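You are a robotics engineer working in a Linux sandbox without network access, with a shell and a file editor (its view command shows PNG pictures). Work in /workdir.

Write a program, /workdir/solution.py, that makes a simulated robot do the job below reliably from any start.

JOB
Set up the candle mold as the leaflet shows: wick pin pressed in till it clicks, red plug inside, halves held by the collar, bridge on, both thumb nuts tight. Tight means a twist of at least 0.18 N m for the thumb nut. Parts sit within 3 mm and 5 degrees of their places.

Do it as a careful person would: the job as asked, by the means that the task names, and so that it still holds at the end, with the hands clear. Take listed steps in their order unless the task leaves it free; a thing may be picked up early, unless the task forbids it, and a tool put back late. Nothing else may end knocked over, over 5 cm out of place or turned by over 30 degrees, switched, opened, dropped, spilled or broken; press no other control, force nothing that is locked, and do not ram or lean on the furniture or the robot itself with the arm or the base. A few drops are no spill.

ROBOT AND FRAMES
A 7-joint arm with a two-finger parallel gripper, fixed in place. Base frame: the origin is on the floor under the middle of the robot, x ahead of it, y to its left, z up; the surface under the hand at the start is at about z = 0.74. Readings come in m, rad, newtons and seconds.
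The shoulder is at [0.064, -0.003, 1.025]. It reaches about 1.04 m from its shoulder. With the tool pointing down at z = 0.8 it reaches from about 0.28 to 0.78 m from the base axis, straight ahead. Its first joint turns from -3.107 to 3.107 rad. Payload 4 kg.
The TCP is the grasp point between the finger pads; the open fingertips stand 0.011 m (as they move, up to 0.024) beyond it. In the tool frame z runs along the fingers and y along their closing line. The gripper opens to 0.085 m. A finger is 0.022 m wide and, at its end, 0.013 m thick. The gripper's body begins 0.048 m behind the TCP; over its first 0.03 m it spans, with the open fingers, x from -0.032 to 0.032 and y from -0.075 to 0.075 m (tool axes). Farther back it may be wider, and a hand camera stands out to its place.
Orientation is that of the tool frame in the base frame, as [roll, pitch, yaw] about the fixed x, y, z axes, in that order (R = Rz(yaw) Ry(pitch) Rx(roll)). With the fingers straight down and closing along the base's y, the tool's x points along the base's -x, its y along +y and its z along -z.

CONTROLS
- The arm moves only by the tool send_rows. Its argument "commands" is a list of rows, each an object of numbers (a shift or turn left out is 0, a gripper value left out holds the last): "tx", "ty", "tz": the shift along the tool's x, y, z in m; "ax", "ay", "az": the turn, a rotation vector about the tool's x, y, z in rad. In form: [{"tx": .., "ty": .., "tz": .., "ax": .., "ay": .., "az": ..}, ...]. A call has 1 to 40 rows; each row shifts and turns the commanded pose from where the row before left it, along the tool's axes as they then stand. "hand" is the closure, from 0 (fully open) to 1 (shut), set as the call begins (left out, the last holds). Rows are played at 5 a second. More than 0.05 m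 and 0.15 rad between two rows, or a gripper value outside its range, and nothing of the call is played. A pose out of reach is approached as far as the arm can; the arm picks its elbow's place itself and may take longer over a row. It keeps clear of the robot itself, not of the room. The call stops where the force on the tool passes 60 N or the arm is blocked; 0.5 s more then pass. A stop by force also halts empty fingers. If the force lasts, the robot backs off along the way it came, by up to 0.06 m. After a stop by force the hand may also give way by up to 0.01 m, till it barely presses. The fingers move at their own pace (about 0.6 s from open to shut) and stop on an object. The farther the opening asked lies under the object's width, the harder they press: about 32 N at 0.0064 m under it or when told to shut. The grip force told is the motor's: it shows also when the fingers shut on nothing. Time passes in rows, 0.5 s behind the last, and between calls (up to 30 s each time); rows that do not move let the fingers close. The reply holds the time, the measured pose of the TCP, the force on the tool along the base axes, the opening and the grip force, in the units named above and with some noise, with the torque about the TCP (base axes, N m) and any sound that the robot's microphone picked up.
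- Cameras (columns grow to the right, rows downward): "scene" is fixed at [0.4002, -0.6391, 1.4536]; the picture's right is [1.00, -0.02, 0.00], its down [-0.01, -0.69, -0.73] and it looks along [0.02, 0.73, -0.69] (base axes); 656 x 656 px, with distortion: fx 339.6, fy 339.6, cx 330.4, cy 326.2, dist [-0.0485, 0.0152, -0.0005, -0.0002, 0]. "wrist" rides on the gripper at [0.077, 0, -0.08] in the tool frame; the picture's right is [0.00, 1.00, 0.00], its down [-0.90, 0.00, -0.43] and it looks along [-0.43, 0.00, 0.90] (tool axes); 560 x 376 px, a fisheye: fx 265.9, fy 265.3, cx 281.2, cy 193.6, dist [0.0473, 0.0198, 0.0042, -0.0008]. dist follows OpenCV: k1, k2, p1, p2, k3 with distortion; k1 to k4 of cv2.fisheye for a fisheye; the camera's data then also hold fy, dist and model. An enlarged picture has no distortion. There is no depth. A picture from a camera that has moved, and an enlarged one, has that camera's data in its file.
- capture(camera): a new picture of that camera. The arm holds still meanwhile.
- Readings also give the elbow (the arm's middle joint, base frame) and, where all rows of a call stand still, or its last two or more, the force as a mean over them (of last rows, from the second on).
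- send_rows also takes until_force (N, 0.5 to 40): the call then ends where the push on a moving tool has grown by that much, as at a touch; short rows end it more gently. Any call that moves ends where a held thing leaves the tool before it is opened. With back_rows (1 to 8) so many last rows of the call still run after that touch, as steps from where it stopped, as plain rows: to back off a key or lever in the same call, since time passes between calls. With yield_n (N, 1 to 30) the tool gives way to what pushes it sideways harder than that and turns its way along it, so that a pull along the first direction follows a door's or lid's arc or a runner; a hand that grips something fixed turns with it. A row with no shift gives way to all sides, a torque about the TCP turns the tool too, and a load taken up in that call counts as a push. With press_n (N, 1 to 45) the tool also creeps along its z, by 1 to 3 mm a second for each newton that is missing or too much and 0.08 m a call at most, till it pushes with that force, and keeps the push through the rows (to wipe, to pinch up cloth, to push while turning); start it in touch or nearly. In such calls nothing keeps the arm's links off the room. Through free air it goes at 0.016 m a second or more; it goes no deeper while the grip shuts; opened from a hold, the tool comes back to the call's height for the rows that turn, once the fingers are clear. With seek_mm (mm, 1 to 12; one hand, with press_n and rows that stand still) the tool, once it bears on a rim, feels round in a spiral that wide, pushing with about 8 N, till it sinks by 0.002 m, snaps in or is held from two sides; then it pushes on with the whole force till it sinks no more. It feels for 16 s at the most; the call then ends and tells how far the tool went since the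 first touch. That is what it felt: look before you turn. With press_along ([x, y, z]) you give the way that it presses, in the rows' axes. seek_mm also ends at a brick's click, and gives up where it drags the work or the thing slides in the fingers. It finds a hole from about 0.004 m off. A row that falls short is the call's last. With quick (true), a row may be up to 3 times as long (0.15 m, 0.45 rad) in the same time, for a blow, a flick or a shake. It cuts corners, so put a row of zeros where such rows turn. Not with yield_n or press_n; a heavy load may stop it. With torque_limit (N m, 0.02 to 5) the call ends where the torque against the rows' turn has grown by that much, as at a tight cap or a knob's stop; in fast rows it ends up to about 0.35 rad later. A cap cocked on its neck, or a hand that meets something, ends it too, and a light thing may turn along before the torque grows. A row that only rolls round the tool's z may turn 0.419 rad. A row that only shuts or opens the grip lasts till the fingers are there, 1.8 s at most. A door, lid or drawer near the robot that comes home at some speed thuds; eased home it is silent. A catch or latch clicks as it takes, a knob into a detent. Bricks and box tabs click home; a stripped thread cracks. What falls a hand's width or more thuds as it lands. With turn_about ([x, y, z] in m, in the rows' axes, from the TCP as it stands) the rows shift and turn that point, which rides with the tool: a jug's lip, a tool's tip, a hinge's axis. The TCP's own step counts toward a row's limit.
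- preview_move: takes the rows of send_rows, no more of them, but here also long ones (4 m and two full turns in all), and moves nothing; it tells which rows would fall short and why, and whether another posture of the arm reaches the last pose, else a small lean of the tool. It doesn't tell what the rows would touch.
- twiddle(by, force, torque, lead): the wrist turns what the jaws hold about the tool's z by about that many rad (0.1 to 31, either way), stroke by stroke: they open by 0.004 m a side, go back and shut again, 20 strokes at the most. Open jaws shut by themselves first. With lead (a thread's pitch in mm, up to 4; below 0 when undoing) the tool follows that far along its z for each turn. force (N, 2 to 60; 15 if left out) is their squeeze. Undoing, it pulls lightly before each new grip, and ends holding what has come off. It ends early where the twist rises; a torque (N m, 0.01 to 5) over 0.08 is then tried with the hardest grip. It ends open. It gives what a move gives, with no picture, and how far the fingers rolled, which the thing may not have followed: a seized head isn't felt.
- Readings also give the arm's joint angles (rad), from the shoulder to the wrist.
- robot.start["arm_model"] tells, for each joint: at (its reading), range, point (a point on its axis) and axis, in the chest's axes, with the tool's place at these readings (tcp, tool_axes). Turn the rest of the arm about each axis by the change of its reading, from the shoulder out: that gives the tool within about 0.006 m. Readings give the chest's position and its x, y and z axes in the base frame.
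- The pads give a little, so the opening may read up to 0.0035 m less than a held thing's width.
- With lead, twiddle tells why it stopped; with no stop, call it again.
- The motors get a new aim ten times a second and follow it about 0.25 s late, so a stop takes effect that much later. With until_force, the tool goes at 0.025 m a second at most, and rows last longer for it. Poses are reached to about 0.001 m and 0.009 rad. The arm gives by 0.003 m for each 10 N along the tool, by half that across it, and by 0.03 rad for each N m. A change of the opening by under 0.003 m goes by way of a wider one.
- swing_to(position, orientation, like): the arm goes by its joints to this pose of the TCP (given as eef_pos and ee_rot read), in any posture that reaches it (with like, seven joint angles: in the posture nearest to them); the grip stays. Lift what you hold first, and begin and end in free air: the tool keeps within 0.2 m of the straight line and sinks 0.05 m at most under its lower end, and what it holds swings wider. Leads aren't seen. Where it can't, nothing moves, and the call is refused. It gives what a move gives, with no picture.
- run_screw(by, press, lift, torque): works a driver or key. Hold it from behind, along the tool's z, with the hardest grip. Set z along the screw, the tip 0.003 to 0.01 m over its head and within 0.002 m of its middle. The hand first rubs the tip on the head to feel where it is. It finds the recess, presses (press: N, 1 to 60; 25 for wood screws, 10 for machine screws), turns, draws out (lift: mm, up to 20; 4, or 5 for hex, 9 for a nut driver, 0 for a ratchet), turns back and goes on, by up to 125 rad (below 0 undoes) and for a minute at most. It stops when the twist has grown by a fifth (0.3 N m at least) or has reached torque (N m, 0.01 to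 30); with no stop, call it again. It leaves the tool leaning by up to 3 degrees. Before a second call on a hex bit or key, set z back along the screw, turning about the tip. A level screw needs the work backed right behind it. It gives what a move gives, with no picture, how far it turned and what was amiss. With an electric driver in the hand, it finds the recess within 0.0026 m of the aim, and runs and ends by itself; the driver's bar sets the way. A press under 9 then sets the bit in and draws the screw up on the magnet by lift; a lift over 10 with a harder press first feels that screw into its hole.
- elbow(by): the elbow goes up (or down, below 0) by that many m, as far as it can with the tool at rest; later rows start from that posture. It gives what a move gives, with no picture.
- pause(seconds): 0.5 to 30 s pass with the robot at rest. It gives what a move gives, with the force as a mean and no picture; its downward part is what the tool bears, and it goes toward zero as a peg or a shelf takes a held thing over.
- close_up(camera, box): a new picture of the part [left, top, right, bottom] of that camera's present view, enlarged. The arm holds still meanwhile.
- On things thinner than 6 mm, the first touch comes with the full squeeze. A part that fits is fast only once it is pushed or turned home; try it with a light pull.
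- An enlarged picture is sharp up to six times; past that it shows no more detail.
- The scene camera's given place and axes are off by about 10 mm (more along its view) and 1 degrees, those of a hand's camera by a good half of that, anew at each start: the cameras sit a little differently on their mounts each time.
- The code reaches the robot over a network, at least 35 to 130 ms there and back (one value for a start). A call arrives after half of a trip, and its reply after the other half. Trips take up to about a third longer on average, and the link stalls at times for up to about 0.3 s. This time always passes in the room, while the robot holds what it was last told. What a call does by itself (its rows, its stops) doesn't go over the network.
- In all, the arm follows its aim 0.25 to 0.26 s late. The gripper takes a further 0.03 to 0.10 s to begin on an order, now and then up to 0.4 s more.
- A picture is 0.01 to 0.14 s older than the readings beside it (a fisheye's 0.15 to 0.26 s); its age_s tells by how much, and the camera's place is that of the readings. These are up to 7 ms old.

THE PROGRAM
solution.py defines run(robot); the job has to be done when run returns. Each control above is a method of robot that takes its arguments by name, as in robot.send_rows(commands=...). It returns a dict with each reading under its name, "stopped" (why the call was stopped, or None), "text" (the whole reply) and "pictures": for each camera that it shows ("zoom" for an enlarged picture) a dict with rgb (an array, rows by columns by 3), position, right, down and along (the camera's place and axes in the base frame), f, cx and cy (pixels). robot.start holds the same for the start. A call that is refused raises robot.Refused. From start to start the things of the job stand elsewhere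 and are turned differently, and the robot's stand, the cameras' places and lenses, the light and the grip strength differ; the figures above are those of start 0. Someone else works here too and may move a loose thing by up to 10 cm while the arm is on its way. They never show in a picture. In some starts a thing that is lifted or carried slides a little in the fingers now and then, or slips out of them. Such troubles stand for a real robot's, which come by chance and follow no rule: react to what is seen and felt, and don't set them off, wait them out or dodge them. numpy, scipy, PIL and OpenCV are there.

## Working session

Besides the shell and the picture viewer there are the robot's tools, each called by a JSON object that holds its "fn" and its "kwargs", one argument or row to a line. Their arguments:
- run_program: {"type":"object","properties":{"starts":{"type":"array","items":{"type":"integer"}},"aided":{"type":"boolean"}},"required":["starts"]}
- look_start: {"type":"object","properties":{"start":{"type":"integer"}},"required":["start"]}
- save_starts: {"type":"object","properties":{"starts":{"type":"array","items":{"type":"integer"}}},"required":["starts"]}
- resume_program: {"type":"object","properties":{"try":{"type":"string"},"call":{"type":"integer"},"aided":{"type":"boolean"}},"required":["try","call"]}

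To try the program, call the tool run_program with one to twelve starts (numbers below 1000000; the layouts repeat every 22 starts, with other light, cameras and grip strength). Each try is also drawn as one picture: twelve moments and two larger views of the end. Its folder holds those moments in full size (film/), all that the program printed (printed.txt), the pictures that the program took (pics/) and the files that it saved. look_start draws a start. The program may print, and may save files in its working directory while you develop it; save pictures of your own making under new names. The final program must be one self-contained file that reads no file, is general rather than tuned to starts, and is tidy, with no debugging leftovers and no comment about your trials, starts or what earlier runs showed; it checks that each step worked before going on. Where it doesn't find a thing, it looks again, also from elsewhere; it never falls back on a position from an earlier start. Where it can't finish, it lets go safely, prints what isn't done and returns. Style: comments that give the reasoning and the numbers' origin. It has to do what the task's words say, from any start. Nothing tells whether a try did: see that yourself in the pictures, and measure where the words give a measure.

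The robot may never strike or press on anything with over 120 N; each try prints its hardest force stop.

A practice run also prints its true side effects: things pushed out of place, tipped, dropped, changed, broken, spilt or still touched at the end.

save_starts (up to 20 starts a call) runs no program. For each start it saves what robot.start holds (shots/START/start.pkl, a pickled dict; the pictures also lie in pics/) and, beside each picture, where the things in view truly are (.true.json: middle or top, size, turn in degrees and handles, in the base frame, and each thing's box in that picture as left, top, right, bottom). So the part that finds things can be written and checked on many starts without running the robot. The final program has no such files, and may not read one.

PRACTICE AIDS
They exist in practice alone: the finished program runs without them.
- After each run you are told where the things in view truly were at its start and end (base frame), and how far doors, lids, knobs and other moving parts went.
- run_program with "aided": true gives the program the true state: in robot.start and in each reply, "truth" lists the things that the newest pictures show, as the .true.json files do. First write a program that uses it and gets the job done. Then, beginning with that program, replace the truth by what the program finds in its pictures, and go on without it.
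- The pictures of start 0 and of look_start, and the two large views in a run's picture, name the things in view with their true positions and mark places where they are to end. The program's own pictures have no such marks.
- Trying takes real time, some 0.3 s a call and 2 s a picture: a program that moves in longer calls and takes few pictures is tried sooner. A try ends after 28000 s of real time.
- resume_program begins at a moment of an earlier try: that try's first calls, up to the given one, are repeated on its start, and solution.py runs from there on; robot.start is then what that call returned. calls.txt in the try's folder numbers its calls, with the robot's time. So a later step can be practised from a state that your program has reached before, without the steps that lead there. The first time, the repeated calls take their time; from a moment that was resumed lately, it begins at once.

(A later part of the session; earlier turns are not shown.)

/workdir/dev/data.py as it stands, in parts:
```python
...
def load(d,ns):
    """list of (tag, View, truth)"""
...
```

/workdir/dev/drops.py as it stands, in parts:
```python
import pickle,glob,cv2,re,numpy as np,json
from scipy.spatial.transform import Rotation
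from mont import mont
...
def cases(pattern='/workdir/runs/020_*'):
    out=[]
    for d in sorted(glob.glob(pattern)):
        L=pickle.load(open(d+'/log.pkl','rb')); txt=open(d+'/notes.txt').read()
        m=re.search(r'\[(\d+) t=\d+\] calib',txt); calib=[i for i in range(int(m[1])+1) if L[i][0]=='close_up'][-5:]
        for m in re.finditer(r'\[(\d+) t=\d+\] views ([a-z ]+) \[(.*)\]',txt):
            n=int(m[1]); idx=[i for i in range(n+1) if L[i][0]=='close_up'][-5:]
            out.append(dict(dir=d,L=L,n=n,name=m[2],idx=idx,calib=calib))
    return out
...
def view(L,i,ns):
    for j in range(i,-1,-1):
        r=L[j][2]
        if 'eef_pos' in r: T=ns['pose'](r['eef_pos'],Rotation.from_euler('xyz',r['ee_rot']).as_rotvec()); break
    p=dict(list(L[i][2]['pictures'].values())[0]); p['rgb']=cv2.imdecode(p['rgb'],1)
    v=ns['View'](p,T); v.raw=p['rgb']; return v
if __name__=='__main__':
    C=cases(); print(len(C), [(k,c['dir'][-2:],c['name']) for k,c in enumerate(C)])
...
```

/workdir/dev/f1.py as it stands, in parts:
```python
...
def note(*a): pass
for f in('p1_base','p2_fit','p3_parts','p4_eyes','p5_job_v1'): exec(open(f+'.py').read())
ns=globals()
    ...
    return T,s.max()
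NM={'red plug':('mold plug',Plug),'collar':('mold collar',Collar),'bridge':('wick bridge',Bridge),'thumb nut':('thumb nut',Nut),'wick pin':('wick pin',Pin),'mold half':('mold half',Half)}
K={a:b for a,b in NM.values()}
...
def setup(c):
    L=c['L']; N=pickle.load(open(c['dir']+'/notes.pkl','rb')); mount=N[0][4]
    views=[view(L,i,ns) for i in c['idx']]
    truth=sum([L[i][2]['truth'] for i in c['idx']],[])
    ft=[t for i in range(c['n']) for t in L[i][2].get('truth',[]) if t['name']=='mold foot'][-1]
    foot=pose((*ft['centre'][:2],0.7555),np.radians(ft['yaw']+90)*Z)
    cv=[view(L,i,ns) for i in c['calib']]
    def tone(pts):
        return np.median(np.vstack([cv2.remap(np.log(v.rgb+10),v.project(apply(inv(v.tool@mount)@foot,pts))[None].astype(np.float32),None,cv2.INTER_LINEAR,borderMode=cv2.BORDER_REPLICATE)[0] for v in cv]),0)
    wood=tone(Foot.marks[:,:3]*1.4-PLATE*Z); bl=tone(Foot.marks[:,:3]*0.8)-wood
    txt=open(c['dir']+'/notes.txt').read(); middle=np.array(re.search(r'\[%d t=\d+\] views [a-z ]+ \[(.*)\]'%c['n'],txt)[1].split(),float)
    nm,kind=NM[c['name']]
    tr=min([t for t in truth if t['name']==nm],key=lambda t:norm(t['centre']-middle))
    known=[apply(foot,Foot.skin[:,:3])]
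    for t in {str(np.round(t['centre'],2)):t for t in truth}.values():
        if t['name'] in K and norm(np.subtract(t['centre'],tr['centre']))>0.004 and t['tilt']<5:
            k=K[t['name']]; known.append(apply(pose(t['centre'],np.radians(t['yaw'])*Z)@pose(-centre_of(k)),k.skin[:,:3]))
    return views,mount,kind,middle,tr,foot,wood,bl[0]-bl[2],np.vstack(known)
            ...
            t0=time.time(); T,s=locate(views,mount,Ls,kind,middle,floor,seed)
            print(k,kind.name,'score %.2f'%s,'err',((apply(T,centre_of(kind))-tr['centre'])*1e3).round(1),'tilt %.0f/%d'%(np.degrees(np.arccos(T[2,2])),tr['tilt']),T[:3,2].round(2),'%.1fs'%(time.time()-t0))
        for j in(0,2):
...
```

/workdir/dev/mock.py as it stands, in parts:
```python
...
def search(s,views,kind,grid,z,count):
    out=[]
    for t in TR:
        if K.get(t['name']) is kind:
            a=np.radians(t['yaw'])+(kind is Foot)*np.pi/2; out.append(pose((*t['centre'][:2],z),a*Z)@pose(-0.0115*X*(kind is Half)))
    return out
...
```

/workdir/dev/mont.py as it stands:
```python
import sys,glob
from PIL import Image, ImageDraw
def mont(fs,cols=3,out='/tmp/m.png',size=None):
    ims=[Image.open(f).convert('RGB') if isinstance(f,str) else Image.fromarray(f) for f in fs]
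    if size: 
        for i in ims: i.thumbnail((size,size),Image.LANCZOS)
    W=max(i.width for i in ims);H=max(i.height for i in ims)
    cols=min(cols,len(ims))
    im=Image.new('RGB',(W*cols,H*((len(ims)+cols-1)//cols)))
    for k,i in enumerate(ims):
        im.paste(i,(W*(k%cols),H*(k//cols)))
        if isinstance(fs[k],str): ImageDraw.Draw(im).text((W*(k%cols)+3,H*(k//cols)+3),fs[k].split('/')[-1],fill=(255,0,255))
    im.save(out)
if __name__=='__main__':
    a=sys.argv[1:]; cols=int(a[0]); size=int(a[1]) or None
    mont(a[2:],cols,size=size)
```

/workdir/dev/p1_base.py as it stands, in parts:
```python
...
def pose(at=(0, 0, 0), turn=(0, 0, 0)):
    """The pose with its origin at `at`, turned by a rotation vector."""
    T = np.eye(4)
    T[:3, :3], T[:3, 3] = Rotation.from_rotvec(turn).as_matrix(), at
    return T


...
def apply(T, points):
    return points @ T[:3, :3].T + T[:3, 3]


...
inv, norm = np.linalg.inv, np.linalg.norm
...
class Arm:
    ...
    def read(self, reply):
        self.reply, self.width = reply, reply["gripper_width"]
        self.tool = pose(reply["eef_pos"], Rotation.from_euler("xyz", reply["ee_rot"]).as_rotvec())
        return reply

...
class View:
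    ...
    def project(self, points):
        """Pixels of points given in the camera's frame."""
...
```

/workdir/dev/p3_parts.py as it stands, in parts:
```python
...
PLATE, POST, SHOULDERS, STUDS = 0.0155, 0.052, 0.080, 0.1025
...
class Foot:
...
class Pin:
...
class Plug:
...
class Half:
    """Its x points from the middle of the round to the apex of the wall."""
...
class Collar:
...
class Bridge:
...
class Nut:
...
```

View /tmp/m.png

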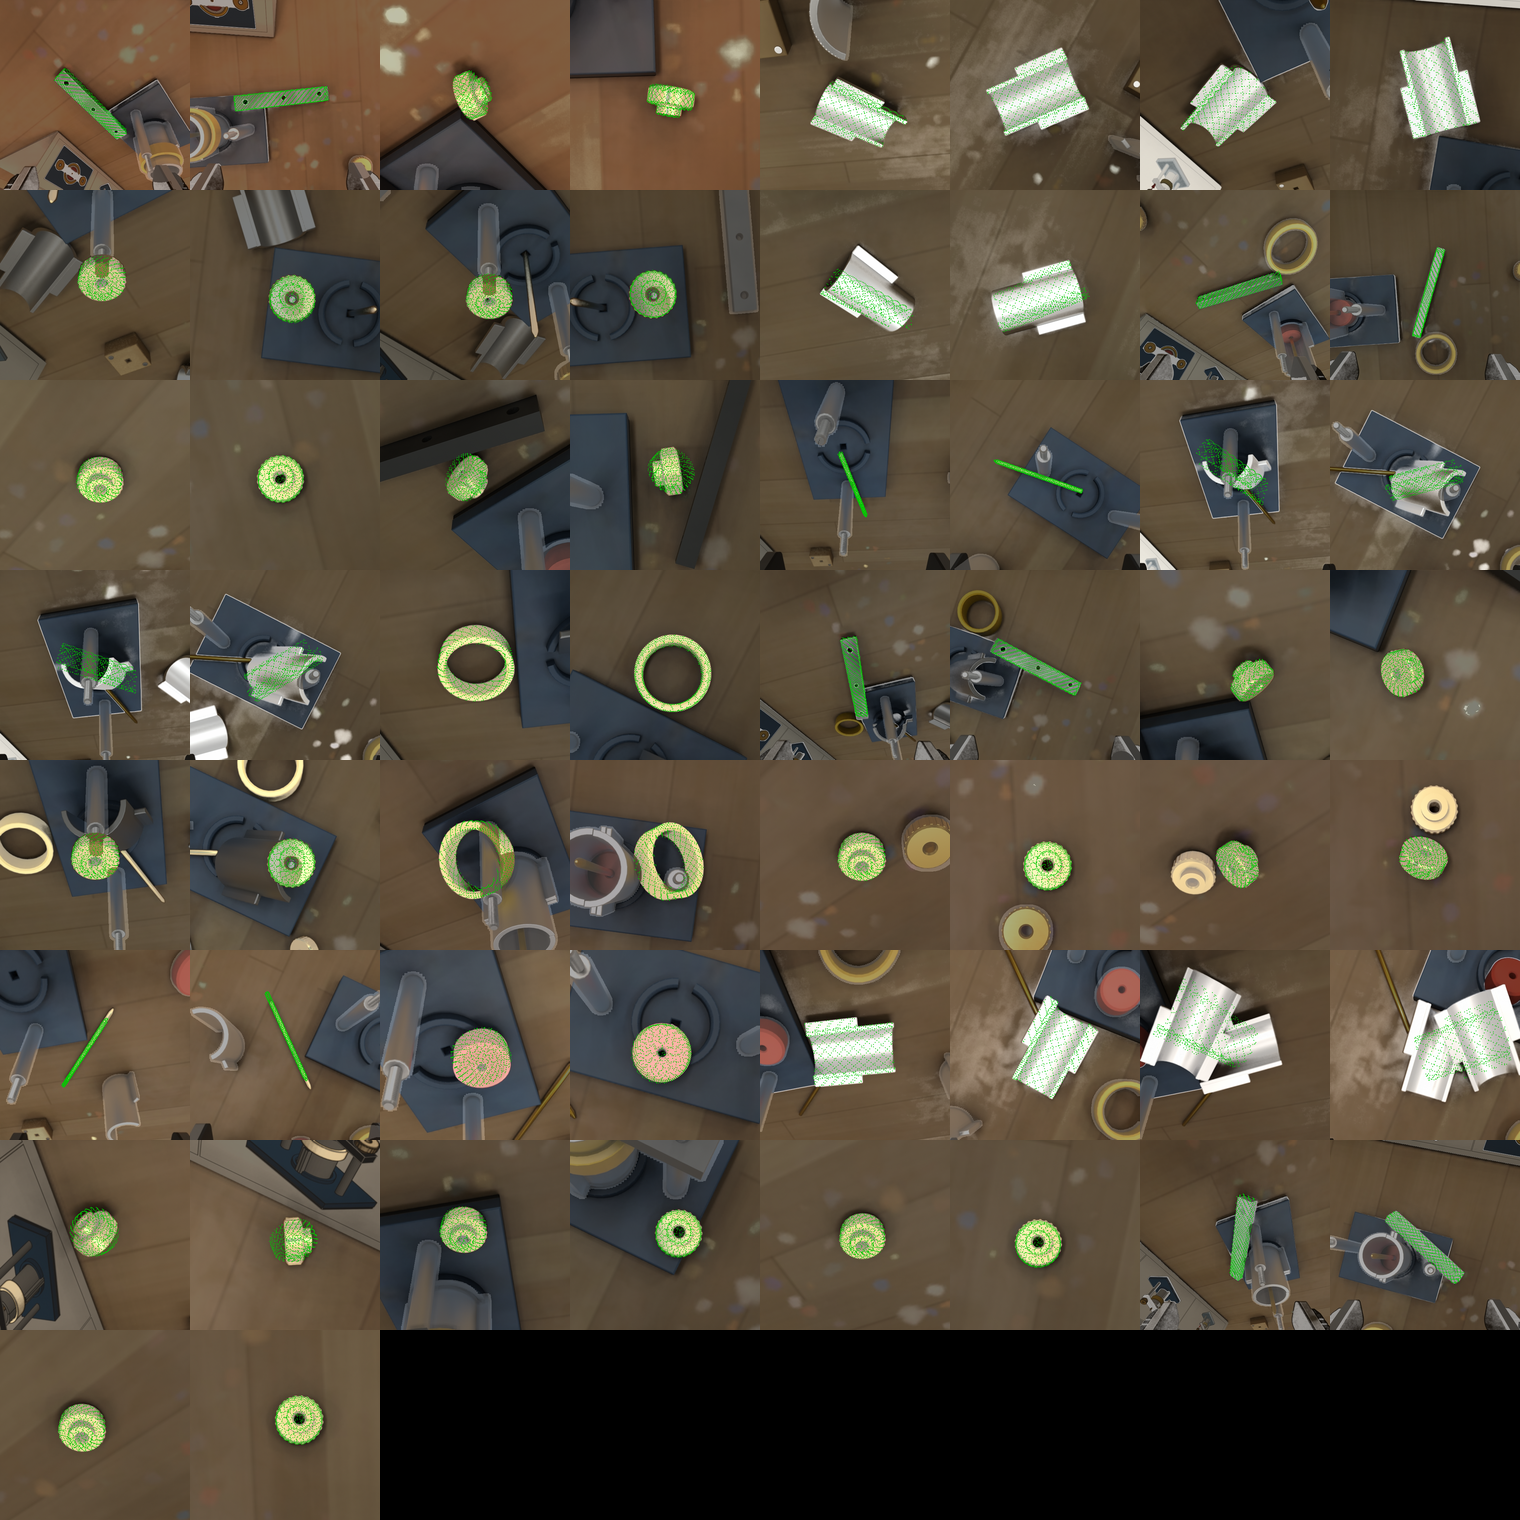

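```bash
cd /workdir/dev && cat > f2.py <<'E'
from drops import *
import sys,time
from scipy.optimize import minimize
def note(*a): pass
for f in('p1_base','p2_fit','p3_parts','p4_eyes','p5_job_v1'): exec(open(f+'.py').read())
ns=globals()
def turned(profile, angles=np.linspace(0, 2*np.pi, 16, endpoint=False), at=0):
    return np.array([(r * np.cos(a), r * np.sin(a) + at, z) for r, z in profile for a in angles]) / 1000
def block(*spans): return np.array(list(product(*spans))) / 1000
def wall(inner, outer, height, span, count):
    a = np.linspace(-span, span, 2*count + 1)
    return [turned(product((inner, outer), (0, height)), a[k:k + 3]) for k in range(0,2*count,2)]
Pin.pieces=[turned([(1.8,0),(2.5,1),(2.5,110),(0.8,115)])]
Plug.pieces=[turned([(18.5,0),(18.5,15.4),(16,18)])]
Collar.pieces=wall(23.8,29,18,np.pi,12)
Nut.pieces=[turned([(7.2,0),(7.2,6)]),turned([(13,6),(14,7),(14,15),(13,16)])]
Half.pieces=wall(19.5,22.8,80,np.pi/2,5)+[block((0.5,3.5),(s*22,s*30.6),(0,47.3)) for s in(-1,1)]
Bridge.pieces=[block((-66,66),(-10,10),(0,12))]
Foot.pieces=[turned(product([r],(0,h)),at=y) for y in(-52,52) for r,h in((6,80),(2.5,102.5))]
def ramp(x,a,b): return np.clip((x-a)/(b-a),0,1)
def likeness(view,kind,wood,blue):
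    t=np.log(view.rgb+10)-wood
    r,g,b=np.moveaxis(t,2,0); grey=(r-b)/blue
    if kind is Plug: return ramp(r-g,0.1,0.6)
    if kind in(Pin,Collar,Nut): return np.maximum(ramp(2*g-r-b,0.05,0.45),0.6*ramp(view.rgb[...,1],225,245)*(2*g-r-b>0))
    L=np.minimum(ramp(grey,0.05,0.3),ramp(grey,0.95,0.7))
    return L*(ramp(g,-0.9,-0.5) if kind is Half else ramp(g,-0.2,-0.5))
def draw(canvas,pixels,kind,value):
    pixels=np.rint(np.clip(pixels,-2000,2000)*16).astype(np.int32); first=0
    for piece in kind.pieces:
        cv2.fillConvexPoly(canvas,cv2.convexHull(pixels[first:first+len(piece)]),value,shift=4); first+=len(piece)
    return canvas
BASE=0.4
def masked(view,mount,L,known):
    L=L.astype(np.float32)
    for k,T in known: draw(L,view.project(apply(inv(view.tool@mount)@T,np.vstack(k.pieces))),k,BASE-0.05)
    return L
def locate(views,mount,Ls,kind,middle,floor,seed=0):
    corners=np.vstack(kind.pieces); centre=(corners.min(0)+corners.max(0))/2; corners=corners-centre
    lever=np.maximum(np.sqrt((corners**2).mean(0).sum()-(corners**2).mean(0)),0.005)
    cams=[inv(v.tool@mount) for v in views]
    def moved(x,T): return T@pose(x[:3],x[3:]/lever)
    def loss(x,T,maps,shrink):
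        points=apply(moved(x,T),corners); tot=0
        for v,cam,m in zip(views,cams,maps):
            px=(v.project(apply(cam,points))+0.5)/shrink-0.5
            tot+=np.vdot(draw(np.zeros_like(m),px,kind,1),m)
        gap=points[:,2].min()-floor(points.mean(0)[None])[0]
        return -tot+max(-gap-0.001,0)*30+0.05*min(max((gap-0.001)/0.004,0),1)
    area=__import__('scipy.spatial').spatial.ConvexHull(corners).area/4
    rng=np.random.default_rng(seed); middle=middle+rng.normal(0,0.005,3)*seed
    poses=[pose(middle,r) for r in Rotation.create_group('O').as_rotvec()]
    for shrink,step,keep,evals in((7,0.012,24,120),(5,0.005,8,150),(3,0.003,2,200),(2,0.001,1,200)):
        maps=[]
        for L,v,cam in zip(Ls,views,cams):
            scale=apply(cam,middle)[2]/v.focal[0]*shrink
            m=cv2.resize(L-BASE,None,fx=1/shrink,fy=1/shrink,interpolation=cv2.INTER_AREA)
            maps.append(cv2.GaussianBlur(m,(0,0),max(0.3,step/4/scale))*np.float32(scale**2/area/len(views)/(1-BASE)))
        res=[(minimize(loss,np.zeros(6),(T,maps,shrink),'Nelder-Mead',options=dict(maxfev=evals,initial_simplex=np.vstack([np.zeros(6),step*np.eye(6)]),xatol=step/20,fatol=1e-3)),T) for T in poses]
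        res=sorted(res,key=lambda r:r[0].fun)
        poses=[moved(r.x,T) for r,T in res[:keep]]
        if shrink==5: poses=poses[:4]+[poses[0]@pose(turn=np.pi*a) for a in(X,Y,Z)]
        if shrink==7: poses=poses[:10]
    return poses[0]@pose(-centre),-res[0][0].fun
NM={'red plug':('mold plug',Plug),'collar':('mold collar',Collar),'bridge':('wick bridge',Bridge),'thumb nut':('thumb nut',Nut),'wick pin':('wick pin',Pin),'mold half':('mold half',Half)}
K={a:b for a,b in NM.values()}
def centre_of(kind): return kind.height/2*Z+0.0115*X*(kind is Half)
def setup(c):
    L=c['L']; N=pickle.load(open(c['dir']+'/notes.pkl','rb')); mount=N[0][4]
    views=[view(L,i,ns) for i in c['idx']]
    truth=sum([L[i][2]['truth'] for i in c['idx']],[])
    ft=[t for i in range(c['n']) for t in L[i][2].get('truth',[]) if t['name']=='mold foot'][-1]
    foot=pose((*ft['centre'][:2],0.7555),np.radians(ft['yaw']+90)*Z)
    cv=[view(L,i,ns) for i in c['calib']]
    def tone(pts):
        return np.median(np.vstack([cv2.remap(np.log(v.rgb+10),v.project(apply(inv(v.tool@mount)@foot,pts))[None].astype(np.float32),None,cv2.INTER_LINEAR,borderMode=cv2.BORDER_REPLICATE)[0] for v in cv]),0)
    wood=tone(Foot.marks[:,:3]*1.4-PLATE*Z); bl=tone(Foot.marks[:,:3]*0.8)-wood
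    txt=open(c['dir']+'/notes.txt').read(); middle=np.array(re.search(r'\[%d t=\d+\] views [a-z ]+ \[(.*)\]'%c['n'],txt)[1].split(),float)
    nm,kind=NM[c['name']]
    tr=min([t for t in truth if t['name']==nm],key=lambda t:norm(t['centre']-middle))
    known=[(Foot,foot)]
    for t in {str(np.round(t['centre'],2)):t for t in truth}.values():
        if t['name'] in K and norm(np.subtract(t['centre'],tr['centre']))>0.004 and t['tilt']<5:
            k=K[t['name']]; known.append((k,pose(t['centre'],np.radians(t['yaw'])*Z)@pose(-centre_of(k))))
    return views,mount,kind,middle,tr,foot,wood,bl[0]-bl[2],known
def main(locate):
    C=cases(); ims=[]
    for k in (list(map(int,sys.argv[1:])) or [k for k in range(len(C)) if k not in(4,5,12,16,23,26,28,3)]):
        c=C[k]; views,mount,kind,middle,tr,foot,wood,blue,known=setup(c)
        Ls=[masked(v,mount,likeness(v,kind,wood,blue),known) for v in views]
        ifoot=inv(foot)
        floor=lambda at:0.74+PLATE*(abs(apply(ifoot,at)[:,:2])<(0.05,0.075)).all(1)
        for seed in range(2):
            t0=time.time(); T,s=locate(views,mount,Ls,kind,middle,floor,seed)
            print(k,kind.name,'score %.2f'%s,'err',((apply(T,centre_of(kind))-tr['centre'])*1e3).round(1),'tilt %.0f/%d'%(np.degrees(np.arccos(T[2,2])),tr['tilt']),T[:3,2].round(2),'%.1fs'%(time.time()-t0),flush=True)
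        for j in(0,2):
            im=np.dstack([(Ls[j]*255).astype(np.uint8)]*3)//2+views[j].raw//2
            m=draw(np.zeros(im.shape[:2],np.uint8),views[j].project(apply(inv(views[j].tool@mount)@T,np.vstack(kind.pieces))),kind,1)
            im[cv2.dilate(m,np.ones((5,5),np.uint8))>m]=(0,255,0)
            ims.append(im)
    mont(ims,8,size=190)
if __name__=='__main__': main(locate)
E
OMP_NUM_THREADS=1 OPENBLAS_NUM_THREADS=1 python3 f2.py
```

```text
0 bridge score 0.73 err [-0.3  0.8 -0.6] tilt 9/10 [-0.01 -0.16  0.99] 1.9s
0 bridge score 0.72 err [-0.2  0.4 -0.3] tilt 9/10 [-0.03 -0.16  0.99] 1.8s
1 thumb nut score 0.70 err [-0.1  0.5  0.6] tilt 90/90 [ 0.99 -0.17 -0.01] 2.4s
1 thumb nut score 0.70 err [-0.1  0.4  0.7] tilt 90/90 [ 0.99 -0.17 -0.01] 2.4s
2 mold half score 1.31 err [-0.4  0.5  2. ] tilt 89/90 [-0.8   0.6   0.02] 3.1s
2 mold half score 1.30 err [-0.6  0.5  1.8] tilt 91/90 [-0.8   0.6  -0.01] 3.2s
6 mold half score 1.23 err [0.2 0.9 2.4] tilt 89/90 [-0.61  0.79  0.02] 3.2s
6 mold half score 1.22 err [0.5 1.  1.5] tilt 91/90 [-0.61  0.8  -0.02] 2.4s
7 bridge score 0.63 err [-0.4  0.5 -0.5] tilt 92/90 [-0.34 -0.94 -0.03] 1.9s
7 bridge score 0.62 err [-0.3  0.6  0.5] tilt 92/90 [-0.33 -0.94 -0.03] 1.8s
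8 thumb nut score 0.92 err [ 0.5 -0.4  1.1] tilt 179/180 [ 0.02 -0.01 -1.  ] 2.4s
8 thumb nut score 0.91 err [ 0.3 -0.4  1. ] tilt 178/180 [ 0.04 -0.01 -1.  ] 2.4s
9 thumb nut score 0.81 err [-0.4  0.7  0.3] tilt 91/90 [ 0.13 -0.99 -0.01] 2.7s
9 thumb nut score 0.80 err [-0.4  0.7  0.2] tilt 91/90 [ 0.12 -0.99 -0.02] 2.2s
10 wick pin score 0.65 err [0.1 1.2 0.3] tilt 96/99 [-0.22  0.97 -0.1 ] 2.3s
10 wick pin score 0.64 err [ 0.2  0.5 -0.2] tilt 96/99 [-0.22  0.97 -0.1 ] 2.2s
11 mold half score 0.60 err [-0.7 -0.2 -0.3] tilt 44/44 [ 0.14 -0.67  0.72] 2.9s
11 mold half score 0.59 err [-0.9 -0.3 -0.1] tilt 44/44 [ 0.14 -0.67  0.72] 2.8s
13 collar score 0.64 err [-0.   0.3 -0.1] tilt 178/180 [ 0.02  0.02 -1.  ] 3.8s
13 collar score 0.64 err [-0.1  0.2  0. ] tilt 178/180 [ 0.03  0.01 -1.  ] 3.8s
14 bridge score 0.80 err [-0.3  0.3  1.3] tilt 50/10 [-0.77  0.02  0.64] 1.8s
14 bridge score 0.79 err [-0.3  0.2  0.5] tilt 52/10 [-0.79  0.04  0.61] 1.6s
15 thumb nut score 0.94 err [ 0.4 -0.4 -0.3] tilt 44/45 [-0.49  0.5   0.72] 2.4s
15 thumb nut score 0.93 err [ 0.5 -0.4 -0.2] tilt 44/45 [-0.49  0.5   0.72] 2.4s
17 collar score 0.47 err [-0.2 -0.3 -0.6] tilt 40/42 [ 0.21 -0.61  0.76] 3.8s
17 collar score 0.46 err [-0.1 -0.2 -0.6] tilt 139/42 [-0.21  0.62 -0.76] 3.8s
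18 thumb nut score 0.98 err [-0.3  0.4  0.8] tilt 177/180 [ 0.05  0.   -1.  ] 2.5s
18 thumb nut score 0.97 err [-0.3  0.5  0.8] tilt 178/180 [ 0.04 -0.02 -1.  ] 2.6s
19 thumb nut score 1.02 err [-0.5  0.4  0.3] tilt 44/45 [ 0.61 -0.32  0.72] 2.5s
19 thumb nut score 1.01 err [-0.5  0.5  0.3] tilt 43/45 [ 0.61 -0.32  0.73] 2.6s
20 wick pin score 0.86 err [ 0.2  0.2 -0.3] tilt 90/90 [-0.65 -0.76 -0.  ] 2.7s
20 wick pin score 0.85 err [ 0.5  0.6 -0.3] tilt 90/90 [0.65 0.76 0.  ] 2.4s
21 red plug score 1.17 err [ 0.7 -0.1 -2.2] tilt 163/0 [ 0.22 -0.19 -0.96] 2.1s
21 red plug score 1.15 err [ 0.6 -0.  -2.2] tilt 163/0 [ 0.23 -0.19 -0.95] 1.4s
22 mold half score 1.25 err [-0.1 -0.5  1.2] tilt 90/90 [-0.99  0.13 -0.  ] 2.4s
22 mold half score 1.24 err [-0.1 -0.7  1.4] tilt 90/90 [-0.99  0.12  0.01] 2.7s
24 thumb nut score 0.88 err [ 0.  -0.2  0.6] tilt 90/90 [-0.42  0.91  0.01] 2.4s
24 thumb nut score 0.87 err [ 0.1 -0.3  0.7] tilt 90/90 [-0.41  0.91 -0.  ] 2.1s
25 thumb nut score 0.85 err [0.  0.3 0.3] tilt 179/180 [ 0.01 -0.   -1.  ] 1.7s
25 thumb nut score 0.85 err [-0.   0.3  0.2] tilt 178/180 [ 0.03 -0.01 -1.  ] 1.6s
27 bridge score 1.12 err [-0.3  0.8 -0.7] tilt 138/40 [-0.6   0.3  -0.74] 1.2s
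27 bridge score 1.11 err [-0.2  0.8 -0.4] tilt 138/40 [-0.6   0.3  -0.74] 1.4s
```

```bash
cd /workdir && grep -n -i 'refus\|more than\|row ' runs/014_start2/printed.txt | head -5 | cut -c1-200; grep -A3 '^roll' runs/014_start2/printed.txt | head -24 | cut -c1-160
cd dev && mkdir -p v1 && cp p1_base.py p2_fit.py p3_parts.py p4_eyes.py p5_job.py devlog.py v1/ && cat lay.py | head -20
```

```text
6:nut down 417.9 [0.6414 0.272  0.8872] [-1.4, -1.1, 0.5] [-0.01, 0.0, 0.0] 0.0274 27.4 ['stopped in row 5: touch']
64:roll 533.5 [0.6404 0.2709 0.8765] [-0.1, -0.5, 0.7] [-0.05, 0.1, -0.02] 0.0274 27.0 ['stopped in row 5: the torque grew by the amount asked; the commanded pose is now the measured one']
roll 423.6 [0.6409 0.2722 0.887 ] [-2.0, 0.2, 1.4] [0.01, 0.04, 0.0] 0.0274 28.0 ['mean force: [-0.75, -0.41, 0.85]']
     j7 -2.19 [0.873, -5.76]
[  0.3343  -0.2228 101.4019]
grip 424.9 [0.6409 0.2721 0.886 ] [0.0, 0.0, -0.2] [-0.04, 0.01, 0.01] 0.0362 0.1 ['mean force: [-0.04, -0.1, 0.24]']
roll 430.4 [0.6412 0.272  0.8859] [-0.6, 0.0, 0.9] [-0.02, 0.0, 0.01] 0.0362 0.1 ['mean force: [0.1, -0.15, 0.05]']
     j7 2.159 [5.76, -0.873]
grip 431.8 [0.6412 0.271  0.886 ] [0.0, -2.8, 0.6] [-0.03, 0.04, 0.01] 0.0281 27.6 ['mean force: [-0.82, -1.59, 0.67]']
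roll 437.4 [0.6406 0.2723 0.8852] [-0.6, 1.6, 0.7] [0.07, 0.0, -0.04] 0.0281 27.5 ['mean force: [-1.25, 1.5, 0.21]']
     j7 -2.236 [0.873, -5.76]
[-0.0079 -0.0191 99.6002]
grip 438.7 [0.6412 0.2712 0.8852] [0.3, 0.0, 0.5] [-0.01, -0.01, 0.02] 0.0357 0.1 ['mean force: [-0.02, 0.33, 0.11]']
roll 444.3 [0.6417 0.2715 0.8845] [0.4, -1.1, 0.0] [0.0, -0.01, 0.02] 0.0357 0.0 ['mean force: [-0.32, -0.5, 0.29]']
     j7 2.194 [5.76, -0.873]
grip 445.7 [0.6404 0.2713 0.8842] [-1.6, -1.9, -0.2] [-0.05, 0.05, 0.0] 0.0276 27.7 ['mean force: [-0.82, -1.44, 0.06]']
roll 451.2 [0.6403 0.2719 0.8832] [-3.8, -0.7, 0.1] [0.01, 0.0, -0.01] 0.0276 27.9 ['mean force: [-3.15, -1.25, 0.49]']
     j7 -2.197 [0.873, -5.76]
[-0.3576 -0.3826 97.6004]
grip 452.7 [0.6414 0.2714 0.8832] [0.0, -0.5, 0.6] [-0.03, -0.02, 0.05] 0.036 0.0 ['mean force: [-0.52, -0.32, 0.19]']
roll 458.3 [0.6416 0.2717 0.8833] [-0.5, 0.2, -0.4] [0.01, 0.03, 0.04] 0.036 0.2 ['mean force: [-0.18, -0.28, 0.32]']
     j7 2.21 [5.76, -0.873]
grip 459.6 [0.6414 0.2712 0.8831] [-0.5, -2.2, 0.5] [-0.06, 0.0, -0.03] 0.0276 27.9 ['mean force: [-0.43, -1.24, 0.36]']
roll 466.0 [0.6408 0.2724 0.8821] [-2.0, 2.1, -0.5] [0.0, 0.0, -0.01] 0.0276 27.9 ['mean force: [-1.57, 1.53, 0.08]']
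     j7 -2.225 [0.873, -5.76]
[ 0.1727  0.0586 96.5011]
import json,glob,numpy as np,cv2
def layout(s):
    T={}
    for f in glob.glob(f'/workdir/shots/{s}/pics/*.true.json'):
        for t in json.load(open(f))['things']: T[(t['name'],tuple(t['centre']))]=t
    return list(T.values())
if __name__=='__main__':
    from mont import mont
    ims=[]
    for s in range(22):
        L=layout(s); im=np.full((320,400,3),255,np.uint8)
        px=lambda x,y:(int((0.65-y)*400),int((1.1-x)*400))
        cv2.circle(im,px(0.064,0),int(.706*400),(200,200,200),1)
        row=[]
        for t in L:
            c=t['centre'];a=np.radians(t['yaw']);d=np.array([np.cos(a),np.sin(a)]);n=np.array([-d[1],d[0]])
            P=[px(*(c[:2]+i*d*t['size'][0]/2+j*n*t['size'][1]/2)) for i,j in((1,1),(1,-1),(-1,-1),(-1,1))]
            col={'mold plug':(255,0,0),'mold half':(0,0,0),'mold collar':(200,200,0),'wick bridge':(90,90,90),'wick pin':(255,0,255),'thumb nut':(200,120,0),'mold foot':(0,0,255)}.get(t['name'],(0,180,0))
            cv2.polylines(im,[np.array(P)],True,col,1)
            if t['name']=='mold half': cv2.line(im,px(*c[:2]),px(*(c[:2]+d*.03)),col,1)
```

```bash
cd /workdir/dev && ls && cat build.sh && cat p1_base.py
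```

```text
an1.py
an2.py
ba1.py
ba2.py
build.sh
c1.py
calib.pkl
data.py
devlog.py
drops.py
e1.py
e10.py
e11.py
e12.py
e2.py
e3.py
e4.py
e5.py
e6.py
e7.py
e8.py
e9.py
exp_drop.py
f1.py
f2.py
last.sh
lay.py
meas.py
mock.py
mont.py
p1_base.py
p2_fit.py
p3_parts.py
p4_eyes.py
p5_job.py
p5_job_v1.py
t1.py
t2.py
t3.py
t4.py
t5.py
t6.py
t7.py
v1
v1.py
v2.py
v3.py
v4.py
vis0.py
x0.py
x005_cam.pkl
x005_eef.pkl
x1.py
#!/bin/bash
cd /workdir/dev
if [ "$1" = final ]; then cat p1_base.py p2_fit.py p3_parts.py p4_eyes.py p5_job.py | grep -v '# dev$' > ../solution.py
else cat p1_base.py p2_fit.py p3_parts.py p4_eyes.py p5_job.py devlog.py > ../solution.py; fi
python3 -c "exec(open('../solution.py').read())" && wc -l ../solution.py
"""Sets up the candle mold: pin, plug, two halves, collar, bridge, two thumb nuts."""
from collections import namedtuple
from itertools import product

import cv2
import numpy as np
from scipy.optimize import least_squares
from scipy.spatial.distance import cdist
from scipy.spatial.transform import Rotation

X, Y, Z = np.eye(3)


# ---------------------------------------------------------------- poses (4 x 4)

def pose(at=(0, 0, 0), turn=(0, 0, 0)):
    """The pose with its origin at `at`, turned by a rotation vector."""
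    T = np.eye(4)
    T[:3, :3], T[:3, 3] = Rotation.from_rotvec(turn).as_matrix(), at
    return T


def placed(T, at):
    """The pose turned like T with its origin at `at`."""
    return pose(at - T[:3, 3]) @ T


def apply(T, points):
    return points @ T[:3, :3].T + T[:3, 3]


def rotvec(T):
    return Rotation.from_matrix(T[:3, :3]).as_rotvec()


inv, norm = np.linalg.inv, np.linalg.norm


def hand(yaw, tilt=0.0):
    """Fingers down with the camera towards `yaw`; a tilt leans their tips that way too."""
    return pose(turn=yaw * Z) @ pose(turn=np.pi * X) @ pose(turn=tilt * Y)


def heading(T):
    """The yaw of a hand pose, read off its closing line, which a tilt leaves alone."""
    return np.arctan2(T[0, 1], -T[1, 1])


def wrap(angle):
    return (angle + np.pi) % (2 * np.pi) - np.pi


# ---------------------------------------------------------------- the arm

# From the arm model: first axis at shoulder height; upper arm, forearm, wrist to TCP.
SHOULDER, UPPER, FORE, WRIST = np.array([0.06, 0.0, 1.025]), 0.4208, 0.3144, 0.3095
REACH = 0.728           # the stretched arm's 0.735 m, less a slightly bent elbow
OPEN = 0.085


def azimuth(point):
    return np.arctan2(point[1], point[0] - SHOULDER[0])


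def posture(T):
    """Shoulder-to-wrist span, bend of the wrist and last joint for a pose, elbow up."""
    wrist = T[:3, 3] - WRIST * T[:3, 2]
    span, az = norm(wrist - SHOULDER), azimuth(wrist)
    elbow = np.arccos(np.clip((span**2 - UPPER**2 - FORE**2) / (2 * UPPER * FORE), -1, 1))
    rise = np.arcsin((wrist - SHOULDER)[2] / span) - np.arctan2(
        UPPER * np.sin(elbow), FORE + UPPER * np.cos(elbow))
    forearm = np.array([np.cos(rise) * np.cos(az), np.cos(rise) * np.sin(az), np.sin(rise)])
    hinge = np.cross(forearm, T[:3, 2])
    bend = np.arccos(forearm @ T[:3, 2]) * np.sign(hinge @ [-np.sin(az), np.cos(az), 0])
    return span, bend, np.arctan2(hinge @ T[:3, 0], -hinge @ T[:3, 1])


def reachable(T):
    """Within reach, the wrist bent clear of its flip, the joints short of their stops."""
    span, bend, roll = posture(T)
    return 0.27 < span < REACH and 0.3 < bend < 2.0 and abs(roll) < 2.85


def drawn_in(T):
    """T, moved towards the robot as far as it lies out of reach."""
    arm = T[:3, 3] - WRIST * T[:3, 2] - SHOULDER
    over = norm(arm[:2]) - np.sqrt((REACH - 0.002)**2 - arm[2]**2)
    return pose(-max(over, 0) * arm * [1, 1, 0] / norm(arm[:2])) @ T


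def fingertip(width):
    """How far the tips stand beyond the TCP: they swing on links 57.5 mm long."""
    return -0.033 + np.sqrt(0.0575**2 - (width / 2 - 0.0057)**2)


class Arm:
    def __init__(self, robot):
        self.robot = robot
        self.read(robot.start if "eef_pos" in robot.start else robot.pause(seconds=0.5))

    def read(self, reply):
        self.reply, self.width = reply, reply["gripper_width"]
        self.tool = pose(reply["eef_pos"], Rotation.from_euler("xyz", reply["ee_rot"]).as_rotvec())
        return reply

    def go(self, *way, step=0.04, still=0, **options):
        """Straight lines through the poses; `still` rows of rest follow. Tells why it stopped."""
        rows, now = [], self.tool
        for goal in way:
            shift, turn = goal[:3, 3] - now[:3, 3], rotvec(inv(now) @ goal)
            count = int(max(norm(shift) / step, norm(turn) / 0.14)) + 1
            for _ in range(count):
                row = [*(shift / count @ now[:3, :3]), *(turn / count)]
                rows.append(dict(zip(("tx", "ty", "tz", "ax", "ay", "az"), map(float, row))))
                now = now @ pose(row[:3], row[3:])
        rows += [{"tx": 0.0}] * still
        for first in range(0, len(rows), 40):
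            if self.read(self.robot.send_rows(commands=rows[first:first + 40], **options))["stopped"]:
                return self.reply["stopped"]
        return None

    def sweep(self, start, goal):
        """Poses from start to goal that turn the way which keeps the last joint off its stop."""
        wanted = (posture(goal)[2] - self.reply["joint angles"][6]
                  + azimuth(goal[:3, 3]) - azimuth(start[:3, 3]))
        swing = wanted + wrap(heading(goal) - heading(start) - wanted)
        rest = rotvec(inv(start) @ pose(turn=-swing * Z) @ goal)
        shift = goal[:3, 3] - start[:3, 3]
        count = int(max(norm(shift) / 0.04, (abs(swing) + norm(rest)) / 0.135)) + 1
        return [drawn_in(placed(pose(turn=t * swing * Z) @ start @ pose(turn=t * rest),
                                start[:3, 3] + t * shift))
                for t in np.arange(1, count + 1) / count]

    def grip(self, width):
        self.go(still=3, hand=closure(width))


def closure(width):
    return float(np.clip(1 - width / OPEN, 0, 1))


# ---------------------------------------------------------------- the hand's camera

MOUNT = pose([0.077, 0, -0.0794]) @ pose(turn=np.pi / 2 * Z) @ pose(turn=-0.445 * X)


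def looking_at(point, distance, yaw, tilt):
    """The hand pose that shows a point 0.15 rad above the picture's middle, clear of the fingers."""
    T = hand(yaw, tilt)
    return placed(T, point - apply(T @ MOUNT, distance * np.array([0, -0.149, 0.989])))


class View:
    """One picture of the hand's camera, with the tool's pose at that moment."""

    def __init__(self, picture, tool):
        self.rgb = cv2.GaussianBlur(picture["rgb"].astype(np.float32), (0, 0), 0.8)
        self.tool, self.fisheye = tool, picture.get("dist")
        self.focal = np.array([picture["f"], picture.get("fy", picture["f"])])
        self.middle = np.array([picture["cx"], picture["cy"]])

    def project(self, points):
        """Pixels of points given in the camera's frame."""
        flat = points[..., :2] / np.maximum(points[..., 2:], 1e-3)
        if self.fisheye is not None:
            r = norm(flat, axis=-1, keepdims=True) + 1e-9
            angle = np.arctan(r)
            flat = flat / r * angle * np.polyval([*self.fisheye[::-1], 1], angle**2)
        return self.middle + self.focal * flat
```

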